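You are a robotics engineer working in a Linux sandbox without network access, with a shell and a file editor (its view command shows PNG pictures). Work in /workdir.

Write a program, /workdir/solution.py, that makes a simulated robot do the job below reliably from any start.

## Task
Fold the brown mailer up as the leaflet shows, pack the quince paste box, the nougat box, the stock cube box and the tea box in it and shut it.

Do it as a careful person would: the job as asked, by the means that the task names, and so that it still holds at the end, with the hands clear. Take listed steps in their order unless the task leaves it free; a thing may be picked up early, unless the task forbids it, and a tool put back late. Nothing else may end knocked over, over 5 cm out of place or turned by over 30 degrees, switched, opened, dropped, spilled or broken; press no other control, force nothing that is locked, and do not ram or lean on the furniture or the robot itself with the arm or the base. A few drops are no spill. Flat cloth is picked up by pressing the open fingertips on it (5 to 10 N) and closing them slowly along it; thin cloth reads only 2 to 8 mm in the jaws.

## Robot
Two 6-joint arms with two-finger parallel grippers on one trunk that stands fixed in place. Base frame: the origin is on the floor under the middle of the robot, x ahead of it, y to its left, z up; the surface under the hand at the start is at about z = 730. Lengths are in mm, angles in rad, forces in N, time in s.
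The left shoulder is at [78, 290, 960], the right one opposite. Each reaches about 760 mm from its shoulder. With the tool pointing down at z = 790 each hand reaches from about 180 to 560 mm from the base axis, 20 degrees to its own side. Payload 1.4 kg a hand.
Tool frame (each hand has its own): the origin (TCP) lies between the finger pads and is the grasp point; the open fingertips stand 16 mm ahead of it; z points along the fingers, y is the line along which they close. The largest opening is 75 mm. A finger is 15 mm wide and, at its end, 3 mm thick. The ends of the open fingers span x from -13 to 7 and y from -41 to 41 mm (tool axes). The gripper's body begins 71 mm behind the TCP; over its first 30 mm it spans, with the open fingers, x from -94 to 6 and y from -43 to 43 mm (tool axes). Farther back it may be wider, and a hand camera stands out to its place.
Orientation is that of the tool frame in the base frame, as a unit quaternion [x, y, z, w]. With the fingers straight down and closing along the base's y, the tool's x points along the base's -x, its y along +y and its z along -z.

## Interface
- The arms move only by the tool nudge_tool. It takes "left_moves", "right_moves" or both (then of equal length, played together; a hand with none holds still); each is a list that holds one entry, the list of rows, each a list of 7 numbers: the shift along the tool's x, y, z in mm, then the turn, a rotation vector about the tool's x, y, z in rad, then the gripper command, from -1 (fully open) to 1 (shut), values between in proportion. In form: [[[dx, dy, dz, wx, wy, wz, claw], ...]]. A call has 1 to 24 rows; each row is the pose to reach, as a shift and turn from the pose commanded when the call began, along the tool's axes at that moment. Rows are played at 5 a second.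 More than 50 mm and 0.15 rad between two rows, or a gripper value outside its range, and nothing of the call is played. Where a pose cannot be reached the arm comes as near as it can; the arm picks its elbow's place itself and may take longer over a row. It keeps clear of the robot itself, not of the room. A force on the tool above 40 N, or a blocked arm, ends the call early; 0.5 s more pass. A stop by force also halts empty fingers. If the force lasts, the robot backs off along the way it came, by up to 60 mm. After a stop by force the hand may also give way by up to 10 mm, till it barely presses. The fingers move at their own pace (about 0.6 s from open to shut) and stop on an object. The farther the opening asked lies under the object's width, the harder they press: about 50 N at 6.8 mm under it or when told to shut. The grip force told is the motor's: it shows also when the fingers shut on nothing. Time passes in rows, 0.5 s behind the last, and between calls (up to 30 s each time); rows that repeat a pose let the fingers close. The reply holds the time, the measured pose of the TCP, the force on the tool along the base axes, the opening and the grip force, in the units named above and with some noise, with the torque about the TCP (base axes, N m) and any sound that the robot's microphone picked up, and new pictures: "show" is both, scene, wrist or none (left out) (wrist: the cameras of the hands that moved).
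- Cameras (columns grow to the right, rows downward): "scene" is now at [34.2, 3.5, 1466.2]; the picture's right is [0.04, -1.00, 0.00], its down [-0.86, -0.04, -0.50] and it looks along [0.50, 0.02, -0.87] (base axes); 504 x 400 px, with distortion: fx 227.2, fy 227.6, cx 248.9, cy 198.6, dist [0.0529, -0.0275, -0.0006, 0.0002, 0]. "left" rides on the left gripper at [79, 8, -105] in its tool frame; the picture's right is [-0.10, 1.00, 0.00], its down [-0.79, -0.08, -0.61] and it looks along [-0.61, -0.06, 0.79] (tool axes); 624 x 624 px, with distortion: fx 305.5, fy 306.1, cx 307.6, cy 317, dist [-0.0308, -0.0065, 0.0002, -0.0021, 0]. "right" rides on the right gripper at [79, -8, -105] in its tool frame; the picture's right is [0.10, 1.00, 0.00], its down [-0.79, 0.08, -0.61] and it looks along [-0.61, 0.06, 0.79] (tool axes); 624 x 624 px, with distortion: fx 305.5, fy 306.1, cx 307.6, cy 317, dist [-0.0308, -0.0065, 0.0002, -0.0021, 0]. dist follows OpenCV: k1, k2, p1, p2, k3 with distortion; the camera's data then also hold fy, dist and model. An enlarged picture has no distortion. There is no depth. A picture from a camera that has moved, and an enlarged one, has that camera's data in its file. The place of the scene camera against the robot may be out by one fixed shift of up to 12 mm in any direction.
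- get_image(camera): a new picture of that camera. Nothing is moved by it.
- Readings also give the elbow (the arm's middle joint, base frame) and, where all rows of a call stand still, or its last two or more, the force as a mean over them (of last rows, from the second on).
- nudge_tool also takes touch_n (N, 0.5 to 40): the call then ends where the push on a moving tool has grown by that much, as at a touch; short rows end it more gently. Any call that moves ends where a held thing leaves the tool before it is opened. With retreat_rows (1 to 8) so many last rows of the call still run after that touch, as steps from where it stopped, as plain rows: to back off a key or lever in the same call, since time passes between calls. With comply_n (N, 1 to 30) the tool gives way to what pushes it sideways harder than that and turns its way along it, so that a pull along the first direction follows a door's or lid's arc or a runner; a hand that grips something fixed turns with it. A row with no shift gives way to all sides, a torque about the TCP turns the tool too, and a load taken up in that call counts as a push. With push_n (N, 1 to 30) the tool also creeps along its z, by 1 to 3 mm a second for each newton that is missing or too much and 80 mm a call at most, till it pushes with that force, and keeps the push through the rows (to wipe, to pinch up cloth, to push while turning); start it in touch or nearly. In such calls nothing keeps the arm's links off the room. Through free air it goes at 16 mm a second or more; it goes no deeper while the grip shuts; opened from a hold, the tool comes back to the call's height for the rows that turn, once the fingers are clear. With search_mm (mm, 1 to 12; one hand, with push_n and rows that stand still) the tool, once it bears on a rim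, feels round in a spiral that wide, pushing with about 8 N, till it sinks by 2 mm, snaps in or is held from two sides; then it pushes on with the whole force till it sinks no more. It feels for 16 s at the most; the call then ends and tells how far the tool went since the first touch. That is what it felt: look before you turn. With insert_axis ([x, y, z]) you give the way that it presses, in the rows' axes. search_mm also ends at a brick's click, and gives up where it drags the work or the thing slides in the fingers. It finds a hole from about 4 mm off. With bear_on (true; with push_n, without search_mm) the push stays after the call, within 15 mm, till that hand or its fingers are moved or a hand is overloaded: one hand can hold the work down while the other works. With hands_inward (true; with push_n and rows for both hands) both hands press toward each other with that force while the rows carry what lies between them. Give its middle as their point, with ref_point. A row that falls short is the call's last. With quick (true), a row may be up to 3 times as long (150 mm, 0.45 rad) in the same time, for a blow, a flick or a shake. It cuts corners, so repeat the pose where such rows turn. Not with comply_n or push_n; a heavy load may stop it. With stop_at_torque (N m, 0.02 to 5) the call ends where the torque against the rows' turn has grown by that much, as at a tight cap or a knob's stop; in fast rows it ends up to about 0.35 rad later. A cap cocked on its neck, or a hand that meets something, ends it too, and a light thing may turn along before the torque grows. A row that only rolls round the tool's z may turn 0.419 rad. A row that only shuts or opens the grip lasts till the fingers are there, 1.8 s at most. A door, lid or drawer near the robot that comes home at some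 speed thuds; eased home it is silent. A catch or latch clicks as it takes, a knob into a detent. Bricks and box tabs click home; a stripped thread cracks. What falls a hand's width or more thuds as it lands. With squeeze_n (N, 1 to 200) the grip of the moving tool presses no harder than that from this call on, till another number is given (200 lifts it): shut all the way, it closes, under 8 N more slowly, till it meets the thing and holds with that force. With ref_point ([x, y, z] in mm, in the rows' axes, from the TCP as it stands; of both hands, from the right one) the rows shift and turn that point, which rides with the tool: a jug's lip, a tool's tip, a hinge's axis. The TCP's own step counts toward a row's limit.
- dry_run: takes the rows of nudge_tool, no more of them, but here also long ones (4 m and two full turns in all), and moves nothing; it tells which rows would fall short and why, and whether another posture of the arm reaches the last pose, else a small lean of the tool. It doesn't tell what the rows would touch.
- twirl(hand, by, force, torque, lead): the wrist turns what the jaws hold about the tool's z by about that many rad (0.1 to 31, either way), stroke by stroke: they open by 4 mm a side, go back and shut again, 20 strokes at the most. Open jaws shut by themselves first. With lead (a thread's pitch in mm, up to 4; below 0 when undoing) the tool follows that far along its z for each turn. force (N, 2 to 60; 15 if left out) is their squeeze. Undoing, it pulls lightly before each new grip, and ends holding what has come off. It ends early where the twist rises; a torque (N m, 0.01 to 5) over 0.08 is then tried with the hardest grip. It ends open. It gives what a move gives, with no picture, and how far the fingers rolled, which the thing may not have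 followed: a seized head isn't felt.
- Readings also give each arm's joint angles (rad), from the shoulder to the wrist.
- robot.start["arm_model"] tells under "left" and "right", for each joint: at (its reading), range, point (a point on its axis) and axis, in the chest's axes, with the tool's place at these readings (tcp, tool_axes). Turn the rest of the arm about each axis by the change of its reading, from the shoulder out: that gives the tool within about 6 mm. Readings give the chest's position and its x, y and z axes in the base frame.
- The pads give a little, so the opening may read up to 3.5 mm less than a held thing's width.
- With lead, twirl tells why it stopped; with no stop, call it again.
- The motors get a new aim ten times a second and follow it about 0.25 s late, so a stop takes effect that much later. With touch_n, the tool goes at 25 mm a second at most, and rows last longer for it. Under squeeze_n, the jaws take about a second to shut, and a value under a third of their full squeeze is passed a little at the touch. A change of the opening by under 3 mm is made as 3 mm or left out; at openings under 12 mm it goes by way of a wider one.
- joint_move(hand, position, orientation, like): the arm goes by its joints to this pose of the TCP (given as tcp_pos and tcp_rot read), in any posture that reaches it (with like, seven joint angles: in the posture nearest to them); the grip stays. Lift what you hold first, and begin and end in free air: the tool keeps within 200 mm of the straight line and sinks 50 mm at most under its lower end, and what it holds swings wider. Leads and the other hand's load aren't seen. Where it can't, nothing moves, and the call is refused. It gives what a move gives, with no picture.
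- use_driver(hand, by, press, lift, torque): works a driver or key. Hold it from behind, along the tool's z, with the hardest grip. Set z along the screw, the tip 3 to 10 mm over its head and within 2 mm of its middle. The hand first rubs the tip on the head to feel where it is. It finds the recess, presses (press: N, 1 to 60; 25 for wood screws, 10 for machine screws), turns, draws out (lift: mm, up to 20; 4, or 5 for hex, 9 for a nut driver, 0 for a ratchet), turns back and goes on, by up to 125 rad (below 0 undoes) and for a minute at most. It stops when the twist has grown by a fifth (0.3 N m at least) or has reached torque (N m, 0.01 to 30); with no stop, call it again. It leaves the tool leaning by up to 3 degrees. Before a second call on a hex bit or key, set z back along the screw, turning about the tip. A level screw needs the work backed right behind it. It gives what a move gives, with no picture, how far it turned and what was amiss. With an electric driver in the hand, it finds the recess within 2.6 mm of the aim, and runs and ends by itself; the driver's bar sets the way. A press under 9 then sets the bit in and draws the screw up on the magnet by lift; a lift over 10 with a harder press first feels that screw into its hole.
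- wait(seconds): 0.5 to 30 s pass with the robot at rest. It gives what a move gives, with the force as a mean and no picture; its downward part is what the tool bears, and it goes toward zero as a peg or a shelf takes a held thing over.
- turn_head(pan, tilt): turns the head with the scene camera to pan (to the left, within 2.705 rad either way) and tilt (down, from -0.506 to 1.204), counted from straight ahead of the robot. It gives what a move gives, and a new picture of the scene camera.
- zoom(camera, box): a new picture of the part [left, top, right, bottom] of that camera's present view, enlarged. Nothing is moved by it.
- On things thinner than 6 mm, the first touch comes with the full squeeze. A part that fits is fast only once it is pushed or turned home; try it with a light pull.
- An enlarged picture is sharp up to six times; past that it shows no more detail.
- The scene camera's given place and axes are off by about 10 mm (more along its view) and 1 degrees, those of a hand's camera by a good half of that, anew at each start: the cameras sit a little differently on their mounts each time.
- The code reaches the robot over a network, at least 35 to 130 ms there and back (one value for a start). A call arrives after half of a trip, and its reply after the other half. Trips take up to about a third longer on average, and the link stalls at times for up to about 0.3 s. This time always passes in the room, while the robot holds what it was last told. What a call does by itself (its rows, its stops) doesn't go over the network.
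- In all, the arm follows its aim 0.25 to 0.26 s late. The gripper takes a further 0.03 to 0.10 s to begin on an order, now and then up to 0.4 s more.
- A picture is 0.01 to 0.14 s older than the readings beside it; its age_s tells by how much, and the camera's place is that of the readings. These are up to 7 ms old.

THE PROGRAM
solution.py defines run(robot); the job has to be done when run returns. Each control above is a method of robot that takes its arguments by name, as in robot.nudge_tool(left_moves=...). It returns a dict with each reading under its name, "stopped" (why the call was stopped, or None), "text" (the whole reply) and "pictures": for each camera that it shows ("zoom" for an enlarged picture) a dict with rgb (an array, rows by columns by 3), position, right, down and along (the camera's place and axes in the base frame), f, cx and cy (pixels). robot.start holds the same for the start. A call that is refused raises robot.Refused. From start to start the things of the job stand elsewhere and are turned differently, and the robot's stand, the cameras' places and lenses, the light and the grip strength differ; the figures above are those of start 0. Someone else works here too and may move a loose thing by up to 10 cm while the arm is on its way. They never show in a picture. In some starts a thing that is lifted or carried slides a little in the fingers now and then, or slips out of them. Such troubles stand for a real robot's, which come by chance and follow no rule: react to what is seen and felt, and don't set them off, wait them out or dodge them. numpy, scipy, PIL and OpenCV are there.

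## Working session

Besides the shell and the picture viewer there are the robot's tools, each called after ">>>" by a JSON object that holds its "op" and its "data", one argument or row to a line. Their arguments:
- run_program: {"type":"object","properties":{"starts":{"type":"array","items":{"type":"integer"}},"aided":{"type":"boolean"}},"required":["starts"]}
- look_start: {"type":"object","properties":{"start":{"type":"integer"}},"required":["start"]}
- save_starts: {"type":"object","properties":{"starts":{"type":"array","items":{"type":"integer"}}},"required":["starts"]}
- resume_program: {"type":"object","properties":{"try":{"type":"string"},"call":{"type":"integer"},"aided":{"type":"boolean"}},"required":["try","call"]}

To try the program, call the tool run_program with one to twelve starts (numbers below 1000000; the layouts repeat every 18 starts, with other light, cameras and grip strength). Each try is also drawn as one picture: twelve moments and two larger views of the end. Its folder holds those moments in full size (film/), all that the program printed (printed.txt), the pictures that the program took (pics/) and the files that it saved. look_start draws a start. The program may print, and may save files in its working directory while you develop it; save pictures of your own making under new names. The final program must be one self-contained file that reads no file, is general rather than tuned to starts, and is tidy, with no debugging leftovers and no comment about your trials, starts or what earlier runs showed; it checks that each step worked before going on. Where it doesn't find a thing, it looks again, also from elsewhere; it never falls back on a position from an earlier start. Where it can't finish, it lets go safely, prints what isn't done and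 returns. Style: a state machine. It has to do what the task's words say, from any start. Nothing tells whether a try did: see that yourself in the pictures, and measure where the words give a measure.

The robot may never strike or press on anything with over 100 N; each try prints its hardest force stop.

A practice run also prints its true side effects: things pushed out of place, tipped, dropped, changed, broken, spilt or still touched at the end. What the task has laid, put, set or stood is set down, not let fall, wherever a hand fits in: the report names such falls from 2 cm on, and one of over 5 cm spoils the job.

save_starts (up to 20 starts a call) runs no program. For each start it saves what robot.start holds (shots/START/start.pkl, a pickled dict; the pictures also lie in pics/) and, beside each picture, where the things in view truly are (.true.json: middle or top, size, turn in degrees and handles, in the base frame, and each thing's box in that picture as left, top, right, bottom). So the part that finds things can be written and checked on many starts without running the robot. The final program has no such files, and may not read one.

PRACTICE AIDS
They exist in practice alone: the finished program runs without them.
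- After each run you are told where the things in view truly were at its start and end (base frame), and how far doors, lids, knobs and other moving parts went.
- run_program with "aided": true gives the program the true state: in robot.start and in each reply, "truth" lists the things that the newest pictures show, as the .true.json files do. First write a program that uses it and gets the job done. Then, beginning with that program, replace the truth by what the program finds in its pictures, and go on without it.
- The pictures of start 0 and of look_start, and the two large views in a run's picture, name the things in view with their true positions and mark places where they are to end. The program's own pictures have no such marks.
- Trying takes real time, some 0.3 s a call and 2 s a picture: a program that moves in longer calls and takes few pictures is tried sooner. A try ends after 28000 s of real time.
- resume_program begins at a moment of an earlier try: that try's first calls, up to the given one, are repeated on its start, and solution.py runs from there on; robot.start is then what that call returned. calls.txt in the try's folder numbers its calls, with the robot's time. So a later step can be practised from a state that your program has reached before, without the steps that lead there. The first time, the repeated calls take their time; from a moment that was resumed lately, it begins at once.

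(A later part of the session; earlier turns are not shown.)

```bash
cd /workdir/dev; cat a_math.py b_arm.py c_rig.py
```

```text
import itertools
import math
import re
from collections import namedtuple

import cv2
import numpy as np
from scipy.ndimage import map_coordinates
from scipy.optimize import least_squares
from scipy.spatial.transform import Rotation

TABLE = 730.0
UP = np.array([0.0, 0.0, 1.0])
DOWN = np.diag([-1.0, 1.0, -1.0])
SIDE = {"left": 1, "right": -1}
OTHER = {"left": "right", "right": "left"}


# ---------------------------------------------------------------- geometry

def unit(v):
    v = np.asarray(v, float)
    return v / np.linalg.norm(v)


def rot(v):
    """Rotation matrix of a rotation vector."""
    return cv2.Rodrigues(np.array(v, float))[0]


def log(R):
    """Rotation vector of a rotation matrix."""
    w = np.array([R[2, 1] - R[1, 2], R[0, 2] - R[2, 0], R[1, 0] - R[0, 1]]) / 2
    s, c = math.sqrt(w @ w), (R[0, 0] + R[1, 1] + R[2, 2] - 1) / 2
    if c < -0.9:
        return Rotation.from_matrix(R).as_rotvec()
    return w if s < 1e-9 else w * (math.atan2(s, c) / s)


def pose(R=None, p=(0, 0, 0)):
    T = np.eye(4)
    if R is not None:
        T[:3, :3] = R
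    T[:3, 3] = p
    return T


def inv(T):
    return pose(T[:3, :3].T, -T[:3, :3].T @ T[:3, 3])


def carry(T, P):
    return np.asarray(P, float) @ T[:3, :3].T + T[:3, 3]


def twist(x):
    return pose(rot(x[3:]), x[:3])


def hinge(point, axis, angle):
    R = rot(axis * angle)
    return pose(R, point - R @ point)


def shifted(T, d):
    return pose(T[:3, :3], T[:3, 3] + d)


def blend(A, B, t):
    return pose(rot(log(B[:3, :3] @ A[:3, :3].T) * t) @ A[:3, :3], A[:3, 3] * (1 - t) + B[:3, 3] * t)


def gap(A, B):
    """Distance and angle between two poses."""
    return np.linalg.norm(A[:3, 3] - B[:3, 3]), np.linalg.norm(log(A[:3, :3].T @ B[:3, :3]))


def axes(z, x=None, y=None):
    """Orientation with this z axis and, as nearly as possible, this x or y axis."""
    z = unit(z)
    if x is None:
        x = np.cross(y, z)
    x = unit(x - z * np.dot(x, z))
    return np.c_[x, np.cross(z, x), z]


def flat_pose(x, y, yaw, z):
    return pose(rot([0, 0, yaw]), (x, y, z))


def yaw_of(T):
    return math.atan2(T[1, 0], T[0, 0])


def wrap(a):
    return (a + math.pi) % (2 * math.pi) - math.pi


def cosd(a):
    return math.cos(math.radians(a))


def sind(a):
    return math.sin(math.radians(a))


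# ---------------------------------------------------------------- one arm

JOINTS = [0, 1, 3, 4, 5, 6]
REST = np.array([0, 0, np.pi / 2, 0, np.pi / 2, 0])
LINK_MASS = np.array([0.15, 1.47, 0.98, 0.46, 0.35, 0.75])
LINK_CENTRE = np.array([[10, 0, 21], [20, 0, 173], [150, 0, 359], [325, 0, 411], [350, 0, 365], [430, 0, 361.0]])
FLEX = np.radians([0, 0.08, 0, 0.52, 0.9, 0])       # give of each joint under gravity, per N m
STIFFNESS = np.array([80, 80, 80, 10, 10, 10.0])    # of the motors, in N m per rad
FRICTION = np.radians([0.18, 0.55, 0.42, 0.32, 0.42, 0.3])   # how far each joint trails its aim
TRIM = np.array([0.02, 0.02, 0.02, 0.06, 0.06, 0.04])        # the most that is added to it for a shortfall


def read_pose(reply, hand):
    return pose(Rotation.from_quat(reply[hand + "_tcp_rot"]).as_matrix(), reply[hand + "_tcp_pos"])


def camera_pose(picture):
    return pose(np.c_[unit(picture["right"]), unit(picture["down"]), unit(picture["along"])], picture["position"])


class Arm:
    """Kinematics of an arm as its motors read it, and as it truly is once calibrated."""

    def __init__(self, hand, start):
        self.hand, self.side = hand, SIDE[hand]
        model = start["arm_model"][hand]
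        chest = pose(np.array(start["chest axes"]).T.round(), np.round(start["chest position"]))
        at = np.array(model["at"])[JOINTS]
        self.low, self.high = np.array(model["range"])[JOINTS].T
        self.points = carry(chest, np.array(model["point"])[JOINTS])
        self.axes = np.array([unit(a) for a in np.array(model["axis"])[JOINTS]])
        self.tip = chest @ pose(axes(model["tool_axes"][2], x=np.array(model["tool_axes"][0])), model["tcp"])
        links = self.links(2 * REST - at)
        self.points = np.array([carry(L, p) for L, p in zip(links, self.points)])
        self.axes = np.array([(L[:3, :3] @ a).round() for L, a in zip(links, self.axes)])
        self.tip = links[-1] @ self.tip
        self.tip[:3, :3] = self.tip[:3, :3].round()
        self.root = pose(None, self.points[0])
        self.mount = inv(self.nominal(at)) @ camera_pose(start["pictures"][hand])
        self.set_errors(np.zeros(22))
        self.q = at                                 # the joints as wanted
        self.aim = read_pose(start, hand)           # the pose last commanded
        self.lead = np.zeros(6)                     # the way each joint last went, -1 to 1
        self.force = np.zeros(6)                    # the force and moment that the fingertips are to exert
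        self.trim = np.zeros(6)                     # what is added to the joints' aims for a lasting shortfall
        self.sent = at                              # the joints last aimed at, friction aside
        self.opening = float(np.clip(start[hand + "_gripper_width"], 0, 75))
        self.cargo = np.zeros((0, 4))               # balls for a carried box, in the tool's axes

    def set_errors(self, x):
        self.errors = np.array(x)
        self.base = self.root @ twist(x[0:6]) @ inv(self.root)
        self.offset = np.r_[0, x[6:10], 0]
        self.flange = twist(x[10:16])
        self.lens = self.mount @ twist(x[16:22])

    def links(self, q):
        T, out = np.eye(4), []
        for point, axis, angle in zip(self.points, self.axes, q - REST):
            T = T @ hinge(point, axis, angle)
            out.append(T)
        return out

    def nominal(self, q):
        return self.links(q)[-1] @ self.tip

    def sag(self, q):
        L = np.array(self.links(q))
        R, t = L[:, :3, :3], L[:, :3, 3]
        centre = np.einsum("nij,nj->ni", R, LINK_CENTRE + self.points[0]) + t
        point, axis = np.einsum("nij,nj->ni", R, self.points) + t, np.einsum("nij,nj->ni", R, self.axes)
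        weight = LINK_MASS * 9.81e-3
        lever = np.cumsum((centre * weight[:, None])[::-1], 0)[::-1] - point * np.cumsum(weight[::-1])[::-1, None]
        return FLEX * (axis[:, 1] * lever[:, 0] - axis[:, 0] * lever[:, 1])

    def tool(self, q=None):
        q = self.q if q is None else q
        return self.base @ self.nominal(q + self.offset + self.sag(q)) @ self.flange

    def jacobian(self, L, at):
        axis = np.einsum("nij,nj->ni", L[:, :3, :3], self.axes)
        point = np.einsum("nij,nj->ni", L[:, :3, :3], self.points) + L[:, :3, 3]
        return np.cross(axis, at - point).T, axis.T

    def strain(self, q, force):
        """How far the joints have to be aimed past q for the fingertips to exert this force (N) and moment (N mm)."""
        if not force.any():
            return np.zeros(6)
        L = np.array(self.links(q))
        return np.vstack(self.jacobian(L, carry(L[-1] @ self.tip, (0, 0, 16)))).T @ force / 1000 / STIFFNESS

    def descend(self, goal, q, steps=40):
        """Joints that bring the nominal chain to the goal, and the miss in mm."""
        scale = np.array([1, 1, 1, 200, 200, 200.0])
        for _ in range(steps):
            L = np.array(self.links(q))
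            T = L[-1] @ self.tip
            miss = np.r_[goal[:3, 3] - T[:3, 3], log(goal[:3, :3] @ T[:3, :3].T)] * scale
            if np.abs(miss).max() < 0.02:
                break
            J = np.vstack(self.jacobian(L, T[:3, 3])) * scale[:, None]
            step = np.linalg.solve(J.T @ J + 20 * np.eye(6), J.T @ miss)
            q = np.clip(q + step * min(1, 0.4 / np.abs(step).max()), self.low + 0.03, self.high - 0.03)
        return q, np.linalg.norm(miss)

    def solve(self, T, q=None):
        """Joint readings at which the tool truly has the pose T, and the miss in mm."""
        goal = inv(self.base) @ T @ inv(self.flange)
        if q is None:
            wrist = carry(goal, (-44, 0, -166)) - self.points[0]
            turn = -self.side * math.atan2(wrist[1], wrist[0])
            q = np.array([turn, 0.6, 1.5, 0.6, 1.57, 0])
            q[5] = min(np.linspace(-1.8, 1.8, 5), key=lambda r: gap(self.nominal(np.r_[q[:5], r]), goal)[1])
        else:
            q = q + self.offset
        bent, miss = self.descend(goal, q)
        q = bent - self.offset - self.sag(bent - self.offset)
        return q, miss + 200 * np.abs(q - np.clip(q, self.low + 0.02, self.high - 0.02)).sum()

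    def balls(self, q, opening):
        """Balls (x, y, z, radius) that stand for the hand, its camera, the wrist and the forearm."""
        L = [self.base @ T for T in self.links(q + self.offset)]
        tool, w = L[5] @ self.tip @ self.flange, opening / 2
        finger = [(0, 1, 12, 5), (-6, 3, 0, 10), (-14, 6, -18, 14), (-10, 12, -45, 17), (-45, 12, -45, 17), (-78, 13, -56, 16)]
        hand = [(x, s * (y + w), z, r) for x, y, z, r in finger for s in (1, -1)]
        hand += [(x, y, -76, 20) for x in (-10, -44, -78) for y in (-29, 0, 29)]
        hand += [(-44, 0, z, 33) for z in (-105, -135, -170)] + [(x, 0, -105, 8) for x in (5, 25, 45, 62)]
        hand = np.r_[hand, [(79, 8 * self.side, -105, 18)], self.cargo]
        elbow, wrist, knuckle = carry(L[2], self.points[2]), carry(L[2], self.points[3]), self.points[4]
        rest = [(*carry(L[3], knuckle + UP * h), 38) for h in (0, 28)] + [(*wrist, 48)]
        rest += [(*carry(L[3], knuckle + (-40, 0, -10)), 38)] + [(*(wrist + (elbow - wrist) * t), 48) for t in (0.25, 0.5, 0.75)]
        return np.r_[np.c_[carry(tool, hand[:, :3]), hand[:, 3]], rest]

    def read_joints(self, reply):
        """The joints in a reply, refined by the more finely given poses of the tool and its camera."""
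        q = np.array(reply[self.hand + "_joint angles"])[JOINTS]
        T = self.nominal(q)
        T[:3, 3] = reply[self.hand + "_tcp_pos"]
        picture = reply.get("pictures", {}).get(self.hand)
        if picture:
            T[:3, :3] = camera_pose(picture)[:3, :3] @ self.mount[:3, :3].T
        return self.descend(T, q, 3)[0]


# ---------------------------------------------------------------- both arms

class Trouble(Exception):
    """A step did not go as planned."""


def body_room(balls):
    """Clearance of the balls from the plate that carries the arms."""
    outside = np.c_[balls[:, 0] - 160, np.abs(balls[:, 2] - 842) - 12].clip(0)
    return (np.linalg.norm(outside, axis=1) - balls[:, 3]).min()


def room_between(a, b):
    return (np.linalg.norm(a[:, None, :3] - b[None, :, :3], axis=2) - a[:, None, 3] - b[None, :, 3]).min()


def wrench(force):
    """A force, with or without a moment, as six numbers."""
    return np.r_[force, np.zeros(6 - len(force))]


def row_of(start, aim, opening):
    step = inv(start) @ aim
    return [*step[:3, 3].tolist(), *log(step[:3, :3]).tolist(), 1 - opening / 37.5]


class Frame:
    """Axes in which tool poses and forces are given; with side -1 they are mirrored from right to left."""

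    def __init__(self, origin=np.eye(4), side=1):
        self.origin, self.side = origin @ np.diag([side, 1, 1, 1.0]), side

    def pose(self, T):
        return self.origin @ T @ np.diag([1, self.side, 1, 1.0])

    def load(self, force):
        R, force = self.origin[:3, :3], wrench(force)
        return np.r_[R @ force[:3], self.side * R @ force[3:]]


class Track:
    """A motion of one hand under construction: rows of joint readings, finger opening and fingertip force."""

    def __init__(self, arm, frame=Frame()):
        self.arm, self.frame, self.rows = arm, frame, []
        self.q, self.opening, self.force = arm.q, arm.opening, arm.force

    def add(self, q, opening=None, force=None):
        self.q = q
        self.opening = self.opening if opening is None else opening
        self.force = self.force if force is None else force
        self.rows.append((self.q, self.opening, self.force))
        return self

    def hold(self, rows=1, opening=None):
        for _ in range(rows):
            self.add(self.q, opening)
        return self

    def press(self, force, rows=3):
        """Changes the force evenly, staying in place."""
        for f in np.linspace(self.force, self.frame.load(force), rows + 1)[1:]:
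            self.add(self.q, force=f)
        return self

    def line(self, *poses, step=30.0, turn=0.11, opening=None, force=None):
        """Straight lines through the poses; the opening and the force change evenly along the first one."""
        for B in map(self.frame.pose, poses):
            A, first = self.arm.tool(self.q), np.r_[self.opening, self.force]
            last = np.r_[self.opening if opening is None else opening, self.force if force is None else self.frame.load(force)]
            distance, angle = gap(A, B)
            n = max(1, math.ceil(max(distance / step, angle / turn) - 1e-3))
            for i in range(1, n + 1):
                q, miss = self.arm.solve(blend(A, B, i / n), self.q)
                if miss > 3:
                    raise Trouble(f"the {self.arm.hand} hand cannot reach {B[:3, 3].round()}")
                now = first + (last - first) * i / n
                self.add(q, now[0], now[1:])
        return self

    def swing(self, goal, opening=None):
        """A move joint by joint to a pose or to joint readings."""
        if np.shape(goal) == (4, 4):
            T = self.frame.pose(goal)
            goal, miss = self.arm.solve(T)
            if miss > 3:
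                raise Trouble(f"the {self.arm.hand} hand cannot reach {T[:3, 3].round()}")
        first = self.q
        tools = [self.arm.nominal(first + (goal - first) * t) for t in np.linspace(0, 1, 9)]
        pace = max(max(d / 38, a / 0.115) for d, a in (gap(A, B) for A, B in zip(tools, tools[1:])))
        n = max(1, math.ceil(8 * max(pace, np.abs(goal - first).max() / 8 / 0.2)))
        for i in range(1, n + 1):
            self.add(first + (goal - first) * i / n, opening)
        return self


class Rig:
    """Sends tracks to the robot, making up for joint friction, and takes pictures."""

    def __init__(self, robot):
        self.robot, self.reply, self.clicks = robot, robot.start, 0
        self.arms = {hand: Arm(hand, robot.start) for hand in SIDE}
        self.scene = {k: v for k, v in robot.start["pictures"]["scene"].items() if k != "rgb"}
        self.size = robot.start["pictures"]["scene"]["rgb"].shape[1::-1]
        self.eye = camera_pose(self.scene)

    def track(self, hand, frame=Frame()):
        return Track(self.arms[hand], frame)

    def play(self, *tracks, show=None, carrying=False):
        """Plays the tracks together; raises Trouble where a call is stopped or falls short.

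        Card that gives way between the fingers stops a call like a dropped thing; unless carrying, the rows go on."""
        tracks = [t for t in tracks if t.rows]
        sent = {hand: arm.aim for hand, arm in self.arms.items()}
        rows, resumed = self.aims(tracks), 0
        while rows:
            part = self.in_steps(sent, rows)
            moves = {hand + "_moves": [[row_of(sent[hand], *row[hand]) for row, _ in part]] for hand in rows[0]}
            rows = rows[part[-1][1]:]
            self.reply = self.robot.nudge_tool(**moves, **({"show": show} if show and not rows else {}))
            sent.update({hand: aim for hand, (aim, _) in part[-1][0].items()})
            stopped, text = self.reply["stopped"], self.reply["text"]
            self.clicks += sum(line.count("click") for line in text.split("\n") if line.startswith("heard"))
            if stopped and "held thing" in stopped and not carrying and resumed < 8:
                resumed += 1
                done = int(re.search(r"row (\d+)", stopped).group(1))
                still = {hand: (arm.aim, arm.opening) for hand, arm in self.arms.items()}
                rows = [{**still, **row} for row in [row for row, _ in part[min(done, len(part) - 1):]] + rows]
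                sent = {hand: read_pose(self.reply, hand) for hand in SIDE}
            elif stopped or "out of reach" in text:
                for hand in SIDE if stopped else moves:
                    self.take_over(self.arms[hand.split("_")[0]])
                raise Trouble("a move was cut short: " + (stopped or "a pose was out of reach"))
        return self.reply

    @staticmethod
    def in_steps(sent, rows):
        """The first rows cut into steps that a row may take, each with the number of rows done by it."""
        part, before = [], sent
        for done, row in enumerate(rows):
            n = math.ceil(max(max(d / 48, a / 0.143, 1) for d, a in (gap(before[hand], row[hand][0]) for hand in row)))
            part += [({hand: (blend(before[hand], aim, j / n), w) for hand, (aim, w) in row.items()}, done + (j == n))
                     for j in range(1, n + 1)]
            before = {hand: aim for hand, (aim, _) in row.items()}
        return part[:24]

    @staticmethod
    def aims(tracks):
        """Row by row, the pose and opening to command for each hand."""
        rows = []
        for i in range(max((len(t.rows) for t in tracks), default=0)):
            for track in tracks:
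                arm = track.arm
                arm.q, arm.opening, arm.force = track.rows[min(i, len(track.rows) - 1)]
                q = arm.q + arm.strain(arm.q, arm.force) + arm.trim
                arm.lead = np.clip(arm.lead + (q - arm.sent) / (0.5 * FRICTION), -1, 1)
                arm.sent, arm.aim = q, arm.nominal(q + FRICTION * arm.lead)
            rows.append({t.arm.hand: (t.arm.aim, t.arm.opening) for t in tracks})
        return rows

    def take_over(self, arm):
        """Goes on from where the arm reads to be."""
        arm.q, arm.aim = arm.read_joints(self.reply), read_pose(self.reply, arm.hand)
        arm.sent, arm.lead, arm.force, arm.trim = arm.q, np.zeros(6), np.zeros(6), np.zeros(6)

    def correct(self, hand, gain=0.7):
        """From the next row on, aims the joints past their goals by a share of what they last fell short."""
        arm = self.arms[hand]
        arm.trim = np.clip(arm.trim + gain * (arm.q - arm.read_joints(self.reply)), -TRIM, TRIM)

    def where(self, hand):
        """The true pose of the tool by the last readings."""
        arm = self.arms[hand]
        return arm.tool(arm.read_joints(self.reply))

    def width(self, hand):
        return self.reply[hand + "_gripper_width"]

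    def lag(self, hand):
        """How far the tool is from where it is wanted."""
        return self.where(hand)[:3, 3] - self.arms[hand].tool()[:3, 3]

    def look(self, points, margin=20.0):
        """An enlarged scene picture that holds these points."""
        corners = np.concatenate([np.reshape(points, (-1, 3)) + d for d in np.r_[np.eye(3), -np.eye(3)] * margin])
        xy = project(self.scene, self.eye, corners)
        size = np.array(self.size, float)
        half = size / 2 * np.clip((np.ptp(xy, axis=0) / size).max(), 1 / 6, 1)
        middle = np.clip((xy.min(0) + xy.max(0)) / 2, half, size - half)
        box = np.r_[middle - half, middle + half].round().astype(int).tolist()
        balls = np.concatenate([arm.balls(arm.q, arm.opening) for arm in self.arms.values()])
        return View(self.robot.zoom(camera="scene", box=box)["pictures"]["zoom"], self.eye, balls)

    def hand_view(self, hand):
        """The picture of that hand's camera in the last reply."""
        arm = self.arms[hand]
        view = View(self.reply["pictures"][hand], self.where(hand) @ arm.lens)
        view.joints = arm.read_joints(self.reply)
        return view
```

```bash
cd /workdir/dev; cat d_view.py e_blank.py e_room.py f_cal.py f_boxes.py g_table.py
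```

```text
# ---------------------------------------------------------------- pictures

TINTS = {"card": (0.20, 0.305), "quince paste box": (0.54, 0.13), "nougat box": (-0.16, -0.25),
         "stock cube box": (0.25, 1.0), "tea box": (-0.26, 0.32)}   # log red/green, log green/blue against the table


def project(lens, camera, P):
    X = (np.asarray(P, float) - camera[:3, 3]) @ camera[:3, :3]
    z = np.maximum(X[..., 2], 5)
    x, y = X[..., 0] / z, X[..., 1] / z
    if lens.get("dist") is not None:
        k1, k2, p1, p2, k3 = lens["dist"]
        r = np.minimum(x * x + y * y, 2.5)
        g = 1 + r * (k1 + r * (k2 + r * k3))
        x, y = x * g + 2 * p1 * x * y + p2 * (r + 2 * x * x), y * g + p1 * (r + 2 * y * y) + 2 * p2 * x * y
    return np.stack([x * lens["f"] + lens["cx"], y * lens.get("fy", lens["f"]) + lens["cy"]], -1)


def sample(image, xy):
    return map_coordinates(image, [xy[..., 1], xy[..., 0]], order=1, mode="nearest")


class View:
    """A picture with the true pose of its camera."""

    def __init__(self, picture, camera, balls=np.zeros((0, 4))):
        self.lens = {k: picture[k] for k in ("f", "fy", "cx", "cy", "dist") if k in picture}
        self.rgb, self.camera, self.balls = picture["rgb"], camera, balls
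        self.height, self.width = self.rgb.shape[:2]
        smooth = cv2.GaussianBlur(self.rgb.astype("f4"), (0, 0), 0.7)
        self.grey, self.warmth = smooth.mean(2), smooth[..., 0] - smooth[..., 2]
        logs = np.log(smooth + 4)
        self.chroma = logs[..., :2] - logs[..., 1:]
        self.white = None

    def project(self, P, camera=None):
        return project(self.lens, self.camera if camera is None else camera, P)

    def inside(self, xy, border=3):
        x, y = xy[..., 0], xy[..., 1]
        return (x > border) & (x < self.width - 1 - border) & (y > border) & (y < self.height - 1 - border)

    def in_sight(self, P):
        """Which of the points are neither behind an arm or the arms' plate nor seen close beside them."""
        eye = self.camera[:3, 3]
        rays, to = P - eye, self.balls[:, :3] - eye
        rays /= np.linalg.norm(rays, axis=1)[:, None]
        past_plate = (eye[0] + rays[:, 0] * (854 - eye[2]) / rays[:, 2] > 180) | (eye[0] > 180)
        return ((to * to).sum(1) - (rays @ to.T) ** 2 > (self.balls[:, 3] + 5) ** 2).all(1) & past_plate

    def balance(self):
        """The tint of the table: that of the commonest colourless, not too dark pixels."""
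        if self.white is None:
            chroma = self.chroma[::3, ::3][self.grey[::3, ::3] > 0.6 * np.median(self.grey)]
            chroma = chroma[chroma.sum(1) < np.percentile(chroma.sum(1), 8) + 0.25]
            self.white = np.median(chroma, 0)
        return self.white

    def likeness(self, tint):
        """Per pixel, 1 for this tint and 0 for colourless or other tints."""
        tint, chroma = np.array(tint, "f4"), self.chroma - self.balance()
        size = np.linalg.norm(tint)
        along = chroma @ tint / size ** 2
        across = np.abs(chroma[..., 0] * tint[1] - chroma[..., 1] * tint[0]) / size
        return (np.clip((along - 0.35) / 0.3, 0, 1) * np.clip((2.1 - along) / 0.3, 0, 1)
                * np.clip((0.10 + 0.12 * size - across) / 0.05, 0, 1)).astype("f4")

    def from_above(self, image, x, y, z, yaw=0.0):
        """The image laid on a level plane; rows follow x and columns y, both turned by yaw."""
        X, Y = np.meshgrid(x, y, indexing="ij")
        xy = self.project(np.stack([X, Y, np.full(X.shape, z)], -1) @ rot([0, 0, yaw]).T).astype("f4")
        return cv2.remap(image, xy[..., 0], xy[..., 1], cv2.INTER_LINEAR)


# ---------------------------------------------------------------- the mailer

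HALF = 1.4                                          # half the thickness of the card


def mirror(points, u=1, v=1):
    return [(a * u, b * v) for a, b in points]


def make_panels():
    """name: (parent, point on the crease, crease axis, outline), with u to the right and v toward the lid.

    The crease between base and back wall stays on the table, and the angles of both are counted from the table."""
    ear = [(95, 59.5), (143.5, 59.5), (147.2, 63.2), (147.2, 95.2), (122.3, 109.3), (95, 110.8)]
    wing = [(87.5, 116.5), (95.5, 117.8), (103.3, 121.5), (109.8, 126.8), (119.5, 137.4), (127.5, 149),
            (135.2, 163.6), (135.2, 200.5), (87.5, 216.8)]
    tuck = [(82.5, 223.3), (82.5, 253), (81.2, 260.5), (75.2, 269), (68.4, 273), (60, 274.6)]
    front = [(95, -56.5), (95, -112.9), (10.8, -112.9), (8.8, -106.8), (4, -102.5)]
    outer = [(98.2, 56.5), (104, 57.9), (155.4, 57.9)]
    top = [(155.4, 53.6), (162.2, 53.6)]
    inner = [(162.2, 53.6), (217, 50.6), (217, 40.3), (219.9, 38), (219.9, 20.5), (217, 18.3)]
    panels = {
        "base": (None, (0, 56.5), (-1, 0), [(-98.2, -56.5), (98.2, -56.5), (98.2, 56.5), (-98.2, 56.5)]),
        "front": ("base", (0, -56.5), (-1, 0), front + mirror(front, -1)[::-1]),
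        "back": (None, (0, 56.5), (1, 0), [(-95, 56.5), (95, 56.5), (95, 113.8), (-95, 113.8)]),
        "lid": ("back", (0, 113.8), (1, 0), [(-87.5, 113.8), (87.5, 113.8), (87.5, 223.3), (-87.5, 223.3)]),
        "tuck": ("lid", (0, 223.3), (1, 0), tuck + mirror(tuck, -1)[::-1])}
    for hand, side in SIDE.items():
        s = -side
        panels[hand + " front ear"] = ("front", (95 * s, 0), (0, -s), mirror(ear, s, -1))
        panels[hand + " back ear"] = ("back", (95 * s, 0), (0, -s), mirror(ear, s))
        panels[hand + " wing"] = ("lid", (87.1 * s, 0), (0, -s), mirror(wing, s))
        parent = "base"
        for name, half in ((" outer", outer), (" top", top), (" inner", inner)):
            panels[hand + name] = (parent, (half[0][0] * s, 0), (0, -s), mirror(half, s) + mirror(half, s, -1)[::-1])
            parent = hand + name
    return panels


PANELS = make_panels()


def panel_poses(base, angles):
    """For each panel, the transform from the flat blank to the room; angles in degrees."""
    poses = {}
    for name, (parent, point, axis, _) in PANELS.items():
        poses[name] = poses.get(parent, base)
        if angles.get(name):
            poses[name] = poses[name] @ hinge(np.r_[point, 0.0], np.r_[axis, 0.0], math.radians(angles[name]))
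    return poses


def make_edges():
    """Points along the edges of both faces of all panels: the panel's number, the point and the edge's direction."""
    found = []
    for k, (_, _, _, outline) in enumerate(PANELS.values()):
        for a, b in zip(np.array(outline, float), np.roll(outline, -1, 0)):
            length = np.linalg.norm(b - a)
            t, count = (b - a) / length, int(length / 4) * (length >= 5)
            found += [(k, *a + t * (1.5 + (i + 0.5) / count * (length - 3)), w, *t, 0) for i in range(count) for w in (HALF, -HALF)]
    found = np.array(found)
    return found[:, 0].astype(int), found[:, 1:4], found[:, 4:]


EDGE_PANEL, EDGE_POINT, EDGE_WAY = make_edges()
BLANK_MIDDLE = np.array([0.0, 60.0])


def edge_points(poses, chosen=slice(None), along=0.0):
    T = np.array(list(poses.values()))[EDGE_PANEL[chosen]]
    return np.einsum("nij,nj->ni", T[:, :3, :3], EDGE_POINT[chosen] + along * EDGE_WAY[chosen]) + T[:, :3, 3]


def draw_mailer(view, camera, poses):
    """Where the mailer would show in the picture: a mask of twice the picture's size."""
    mask = np.zeros((2 * view.height, 2 * view.width), "u1")
    for name, T in poses.items():
        outline = np.array(PANELS[name][3], float)
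        faces = [view.project(carry(T, np.c_[outline, np.full(len(outline), w)]), camera) for w in (HALF, -HALF)]
        a, b = [((2 * face + 0.5).clip(-4000, 4000) * 8).round().astype("i4") for face in faces]
        for shape in [a, b, *np.stack([a, b, np.roll(b, 1, 0), np.roll(a, 1, 0)], 1)]:
            cv2.fillPoly(mask, [shape], 1, shift=3)
    return mask


def covered(mask, xy):
    x, y = np.moveaxis((2 * xy + 0.5).round().astype(int), -1, 0)
    return mask[y.clip(0, len(mask) - 1), x.clip(0, mask.shape[1] - 1)] > 0


def expected_rim(view, camera, poses):
    """The edge points that should stand out against the room: their numbers, pixels and outward directions."""
    P = edge_points(poses)
    at = view.project(P, camera)
    t = view.project(edge_points(poses, along=1.0), camera) - at
    n = np.c_[t[:, 1], -t[:, 0]] / (np.linalg.norm(t, axis=1)[:, None] + 1e-9)
    mask = draw_mailer(view, camera, poses)
    n[covered(mask, at + 4 * n)] *= -1
    good = ~np.any([covered(mask, at + d * n) for d in (1.2, 3, 6, 9)], 0) & covered(mask, at - 3 * n)
    twin = np.arange(len(at)) ^ 1
    good &= ~(good[twin] & (((at[twin] - at) * n).sum(1) > 0))
    good &= view.inside(at) & ((P - camera[:3, 3]) @ camera[:3, 2] > 20) & view.in_sight(P)
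    return np.flatnonzero(good), at[good], n[good]


def find_rim(view, camera, poses, reach):
    """Where the mailer's rim shows within reach pixels of its expected place, and how many points were looked for."""
    chosen, at, n = expected_rim(view, camera, poses)
    s = np.arange(-reach - 3, reach + 3.01, 0.5)
    profile = sample(view.warmth, at[:, None] + s[None, :, None] * n[:, None])
    fall, s = profile[:, :-4] - profile[:, 4:], s[2:-2]
    k = np.argmax((fall * (1 - 0.3 * (s / (reach + 2)) ** 2))[:, 4:-4], 1) + 4
    i, around = np.arange(len(at)), np.arange(-4, 5)
    weight = np.clip(fall[i[:, None], k[:, None] + around] - 0.4 * fall[i, k][:, None], 1e-6, None)
    edge = at + (s[k] + (weight * around * 0.5).sum(1) / weight.sum(1))[:, None] * n
    card, beside = sample(view.grey, edge - 3 * n), sample(view.grey, edge + 3 * n)
    good = view.inside(edge) & (fall[i, k] > 0.1 * card + 3) & (beside > 0.55 * card)
    return (chosen[good], edge[good], n[good]), len(chosen)


def rim_misses(view, camera, poses, rim):
    chosen, edge, n = rim
    return ((view.project(edge_points(poses, chosen), camera) - edge) * n).sum(1)


def fit_rim(view, model, spread, reaches):
    """Fits model(x) -> (camera, panel poses) to the rim, x being expected within spread of zero.

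    Gives x, the rim found and its share of the rim looked for."""
    x = np.zeros(len(spread))
    for reach in reaches:
        rim, wanted = find_rim(view, *model(x), reach)
        if len(rim[0]) < 25:
            return x, tuple(part[:0] for part in rim), 0.0
        x = least_squares(lambda x: np.r_[rim_misses(view, *model(x), rim), x / spread * reach / 8], x,
                          loss="cauchy", f_scale=reach / 6, x_scale=spread, max_nfev=12).x
    good = np.abs(rim_misses(view, *model(x), rim)) < 1.2
    return x, tuple(part[good] for part in rim), good.sum() / wanted


def blank_mask(points_per_mm, centre, size, yaw=0.0):
    """The flat blank turned by yaw about a point of it that lies mid-picture; rows follow x."""
    mask = np.zeros((size, size), "u1")
    for _, _, _, outline in PANELS.values():
        xy = (np.array(outline) - centre) @ rot([0, 0, yaw])[:2, :2].T * points_per_mm + size // 2
        cv2.fillPoly(mask, [xy[:, ::-1].round().astype("i4")], 1)
    return mask


def spot_blank(view):
    """The rough pose of the flat blank, searched for over the whole table, and how well it matches."""
    x, y = np.arange(-200, 1100, 5.0), np.arange(-900, 900, 5.0)
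    card = view.from_above(view.likeness(TINTS["card"]), x, y, TABLE + 2 * HALF)
    best = (-1e9,)
    for yaw in np.radians(np.arange(0, 360, 4)):
        mask = blank_mask(0.2, BLANK_MIDDLE, 111, yaw)
        pattern = (2.0 * mask - cv2.dilate(mask, np.ones((11, 11), "u1"))).astype("f4")
        _, score, _, (j, i) = cv2.minMaxLoc(cv2.matchTemplate(card, pattern, cv2.TM_CCORR))
        best = max(best, (score / mask.sum(), x[i + 55], y[j + 55], yaw))
    return flat_pose(*best[1:], TABLE + HALF) @ pose(None, (*-BLANK_MIDDLE, 0)), best[0]


def moved(base, x):
    return base @ flat_pose(*x, 0)


def fit_mailer(view, base, angles, loose=(), reaches=(14, 8, 4, 3)):
    """The exact pose of the mailer near this one, with the angles of the loose panels, and the share of its rim seen."""
    def state(x):
        return moved(base, x[:3]), {**angles, **{name: angles.get(name, 0) + d for name, d in zip(loose, x[3:])}}

    x, _, share = fit_rim(view, lambda x: (view.camera, panel_poses(*state(x))), np.r_[30, 30, 0.2, [10] * len(loose)], reaches)
    return *state(x), share


def spot_mailer(view, base, angles):
    """The rough pose of the partly folded mailer within about 130 mm and 40 degrees of this one."""
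    card = cv2.resize(view.likeness(TINTS["card"]), None, fx=0.25, fy=0.25, interpolation=cv2.INTER_AREA)
    for turns, reach in ((np.arange(-40, 41, 8), 130), (np.arange(-8, 9, 2), 30)):
        middle = edge_points(panel_poses(base, angles)).mean(0)
        scale = (view.project(middle + np.eye(3)[:2]) - view.project(middle)).T / 4      # pixels per mm along x and y
        border, best = int(reach * np.abs(scale).max()) + 1, (-np.inf,)
        padded = cv2.copyMakeBorder(card, *[border] * 4, cv2.BORDER_CONSTANT, value=0)
        for turn in turns:
            turned = hinge(middle, UP, math.radians(turn)) @ base
            mask = draw_mailer(view, view.camera, panel_poses(turned, angles)).astype("f4")
            mask = cv2.resize(mask, card.shape[::-1], interpolation=cv2.INTER_AREA)
            pattern = 2 * mask - cv2.dilate(mask, np.ones((9, 9), "u1"))
            _, score, _, at = cv2.minMaxLoc(cv2.matchTemplate(padded, pattern, cv2.TM_CCORR))
            best = max(best, (score / (mask.sum() + 1), turn, at, turned), key=lambda found: found[0])
        base = shifted(best[3], np.r_[np.linalg.solve(scale, np.subtract(best[2], border)), 0])
    return base


def card_shown(view, base, angles, name, trial):
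    """The share of card in that part of the picture where the panel would show only at the trial angle."""
    now, then = (draw_mailer(view, view.camera, panel_poses(base, a))[::2, ::2] for a in (angles, {**angles, name: trial}))
    only = (then > 0) & (cv2.dilate(now, np.ones((9, 9), "u1")) == 0)
    return view.likeness(TINTS["card"])[only].mean() if only.sum() > 30 else 0.0


def room_to_panels(balls, poses):
    """The clearance of the balls from the mailer."""
    room = np.inf
    for name, T in poses.items():
        P, a = carry(inv(T), balls[:, :3]), np.array(PANELS[name][3], float)
        edge, to = np.roll(a, -1, 0) - a, P[:, None, :2] - a
        along = np.clip((to * edge).sum(2) / (edge * edge).sum(1), 0, 1)
        beside = np.linalg.norm(to - along[..., None] * edge, axis=2).min(1)
        turn = edge[:, 0] * to[..., 1] - edge[:, 1] * to[..., 0]
        crossing = ((to[..., 1] >= 0) != (to[..., 1] >= edge[:, 1])) & (turn * edge[:, 1] > 0)
        beside[crossing.sum(1) % 2 == 1] = 0
        room = min(room, (np.hypot(beside, P[:, 2]) - balls[:, 3]).min() - HALF)
    return room


def corners(base, angles):
    """The corners of all panels."""
    return np.concatenate([carry(T, [(u, v, 0) for u, v in PANELS[name][3]]) for name, T in panel_poses(base, angles).items()])


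def standing(x, y, turn):
    """The pose of the mailer with its base at x, y and its lid turned from straight ahead by so many degrees."""
    return flat_pose(x, y, math.radians(turn - 90), TABLE + HALF)


# ---------------------------------------------------------------- calibration on the flat blank

ERROR_SPREAD = np.r_[15, 15, 8, np.radians([0.7, 1.2, 1.2]), np.radians([1.5, 1.5, 3, 1.5]),
                     2, 2, 2, np.radians([0.7, 0.7, 2.5]), 5, 5, 9, np.radians([0.5, 0.5, 0.5])]
OPEN_TIPS = np.array([[5.0, -38.8, 16.0], [5.0, 38.8, 16.0]])


def settle_eye(view, base):
    """The scene camera's pose and the blank's that agree with the picture and with the table's height."""
    spread = np.r_[8, 8, 14, np.radians([0.8, 0.8, 0.8]), 60, 60, 0.5]
    x, _, share = fit_rim(view, lambda x: (view.camera @ twist(x[:6]), panel_poses(moved(base, x[6:]), {})), spread, (16, 10, 6, 4, 3, 3))
    return view.camera @ twist(x[:6]), moved(base, x[6:]), share


def find_tips(arm, views):
    """The pixels of the two open fingertips, which stay dark in all of a hand's pictures."""
    brightest = np.max([v.grey for v in views], 0)
    tips = []
    for guess in project(views[0].lens, arm.mount, OPEN_TIPS):
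        x, y = (guess - 25).round().astype(int)
        window = cv2.resize(brightest[y:y + 50, x:x + 50], None, fx=4, fy=4, interpolation=cv2.INTER_CUBIC)
        dark = np.percentile(window, 5)
        _, labels, stats, _ = cv2.connectedComponentsWithStats((window < dark + 0.35 * (np.median(window) - dark)).astype("u1"))
        rows, columns = np.nonzero(labels == 1 + np.argmax(stats[1:, cv2.CC_STAT_AREA]))
        top = rows < rows.min() + 8
        tips.append(np.array([x, y]) + (np.array([columns[top].mean(), rows.min()]) + 0.5) / 4 - 0.5)
    return np.array(tips)


def calibrate(arm, views):
    """Fits the arm's errors to hand pictures of the flat blank; each view has its joints and the blank's pose."""
    tips, used = find_tips(arm, views), []

    def misses(x):
        arm.set_errors(x)
        parts = [rim_misses(v, arm.tool(v.joints) @ arm.lens, v.poses, v.rim) * 6 / math.sqrt(len(v.rim[0])) for v in used]
        tip_miss = project(views[0].lens, arm.lens, OPEN_TIPS) - tips
        return np.concatenate([*parts, tip_miss.ravel() * 3, x / ERROR_SPREAD])

    spread = np.r_[15, 15, 15, 0.06, 0.06, 0.06]
    for _ in range(2):
        for view in views:
            if view in used:
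                continue
            camera = arm.tool(view.joints) @ arm.lens
            reaches = (20, 12, 8, 4, 3) if len(used) > 1 else (50, 35, 25, 15, 8, 4, 3)
            view.rim = fit_rim(view, lambda x: (camera @ twist(x), view.poses), spread, reaches)[1]
            if len(view.rim[0]) > 90:
                used.append(view)
                arm.set_errors(least_squares(misses, arm.errors, x_scale=ERROR_SPREAD, max_nfev=6).x)
    worst = max((np.std(rim_misses(v, arm.tool(v.joints) @ arm.lens, v.poses, v.rim)) for v in used), default=9)
    return len(used), worst



# ---------------------------------------------------------------- the small boxes

BOXES = {"quince paste box": (80, 52, 19), "tea box": (72, 54, 19), "nougat box": (110, 36, 18), "stock cube box": (74, 50, 18)}


def spot_box(view, name):
    """Roughly where a box of that colour lies, or None."""
    x, y = np.arange(100, 900, 4.0), np.arange(-700, 700, 4.0)
    share = cv2.blur(view.from_above(view.likeness(TINTS[name]), x, y, TABLE + 12), (9, 9))
    _, best, _, (j, i) = cv2.minMaxLoc(share)
    return np.array([x[i], y[j], TABLE]) if best > 0.3 else None


def fit_box(view, name, near):
    """The pose of the middle of the box that lies flat on the level of this point, close to it, or None."""
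    length, width, height = BOXES[name]
    x, y, top = near[0] + np.arange(-110, 110.0), near[1] + np.arange(-110, 110.0), near[2] + height
    mask = (view.from_above(view.likeness(TINTS[name]), x, y, top) > 0.5).astype("u1")
    mask = cv2.morphologyEx(cv2.morphologyEx(mask, cv2.MORPH_OPEN, np.ones((3, 3))), cv2.MORPH_CLOSE, np.ones((11, 11)))
    outlines = cv2.findContours(mask, cv2.RETR_EXTERNAL, cv2.CHAIN_APPROX_SIMPLE)[0]
    if not outlines:
        return None
    hull = cv2.convexHull(max(outlines, key=cv2.contourArea))[:, 0, ::-1] + np.array([x[0], y[0]])
    eye = view.camera[:3, 3]
    flank = (eye[:2] - hull.mean(0)) * height / (eye[2] - near[2])       # where the foot shows, from the top
    best = (np.inf,)
    for yaw in np.radians(np.arange(0, 180, 0.5)):
        R = rot([0, 0, yaw])[:2, :2]
        local, lean = hull @ R, flank @ R
        low, high = local.min(0) - lean.clip(None, 0), local.max(0) - lean.clip(0)
        best = min(best, (np.abs(high - low + 1 - (length, width)).sum() + np.prod(high - low) / 50, yaw, *R @ (low + high) / 2, *high - low + 1))
    _, yaw, cx, cy, *size = best
    if np.abs(np.subtract(size, (length, width))).max() > 7:
        return None
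    return flat_pose(cx, cy, yaw, near[2] + height / 2)


def box_balls(name, box):
    """Balls that stand for a box."""
    length, width, height = BOXES[name]
    points = [(x, y, 0) for x in np.linspace(9 - length / 2, length / 2 - 9, 5) for y in np.linspace(9 - width / 2, width / 2 - 9, 3)]
    return np.c_[carry(box, points), np.full(len(points), height / 2 + 2)]


def box_shown(view, name, box):
    """The share of the box's top that has its colour in the picture, if it has this pose."""
    length, width, height = BOXES[name]
    top = [(x, y, height / 2) for x in np.linspace(-0.4, 0.4, 12) * length for y in np.linspace(-0.4, 0.4, 8) * width]
    mask = cv2.morphologyEx(view.likeness(TINTS[name]), cv2.MORPH_CLOSE, np.ones((11, 11)))
    return sample(mask, view.project(carry(box, top))).mean()


def like(box, other):
    """Of the two poses of a box that look the same, the one nearer to the other."""
    return box if box[:3, 0] @ other[:3, 0] > 0 else box @ flat_pose(0, 0, math.pi, 0)


# ---------------------------------------------------------------- the table

HIDDEN = 215.0                                      # the robot's own plate hides the table up to here


class Table:
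    """The table's near and side edges as far as they show, and the foot of the leaflet that stands on it."""

    def __init__(self, view):
        x, y = np.arange(100, 900, 4.0), np.arange(-800, 800, 4.0)
        light = cv2.GaussianBlur(np.log(view.grey + 10), (0, 0), 0.5)
        coloured = np.max([view.likeness(tint) for name, tint in TINTS.items() if name != "card"], 0)
        best = (-1,)
        for yaw in np.radians(np.arange(-15, 15.1, 0.5)):
            plan = view.from_above(light, x, y, TABLE, yaw)
            outward, sideways = np.gradient(plan)
            across = (outward < -0.022)[:, np.abs(y) < 480].mean(1)         # the floor is brighter than the table
            along = (np.abs(sideways) > 0.022)[(x > 420) & (x < 800)].mean(0)
            score = across[x < 380].max() + along[y > 440].max() + along[y < -440].max()
            best = max(best, (score, yaw, across, along, plan), key=lambda found: found[0])
        _, yaw, across, along, plan = best
        self.turn = rot([0, 0, yaw])[:2, :2]
        self.near = x[(x < 380) & (across > 0.45)].max(initial=HIDDEN)
        self.left = y[(y > 440) & (along > 0.45)].min(initial=y[-1])
        self.right = y[(y < -440) & (along > 0.45)].max(initial=y[0])
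        level = np.median(plan[(x > 400) & (x < 620)][:, np.abs(y) < 480][:, ::2])
        card, other = (view.from_above(mask, x, y, TABLE, yaw) for mask in (view.likeness(TINTS["card"]), coloured))
        things = cv2.dilate((other > 0.5).astype("u1"), np.ones((9, 9))) | (card > 0.6)
        bright = (plan > level + 0.22) & (things == 0) & (x > 450)[:, None] & (y < self.left - 40) & (y > self.right + 40)
        bright = cv2.morphologyEx(bright.astype("u1"), cv2.MORPH_OPEN, np.ones((1, 7))) > 0
        self.foot = np.c_[x[bright.argmax(0)], y][bright.any(0)] @ self.turn.T

    def within(self, points):
        """How far the points all lie inside the table's edges."""
        x, y = (np.reshape(points, (-1, np.shape(points)[-1]))[:, :2] @ self.turn).T
        return min(x.min() - self.near, self.left - y.max(), y.min() - self.right)

    def before_leaflet(self, points, radius=0.0):
        """How far the points, or balls about them, all keep in front of the leaflet and the wall."""
        to = self.foot - np.reshape(points, (-1, np.shape(points)[-1]))[:, None, :2]
        behind = np.where(np.abs(to[..., 1]) < 4, to[..., 0], np.abs(to[..., 1]))
        return (np.where(to[..., 0] > 0, np.linalg.norm(to, axis=2), behind).min(1, initial=500) - radius).min()
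```

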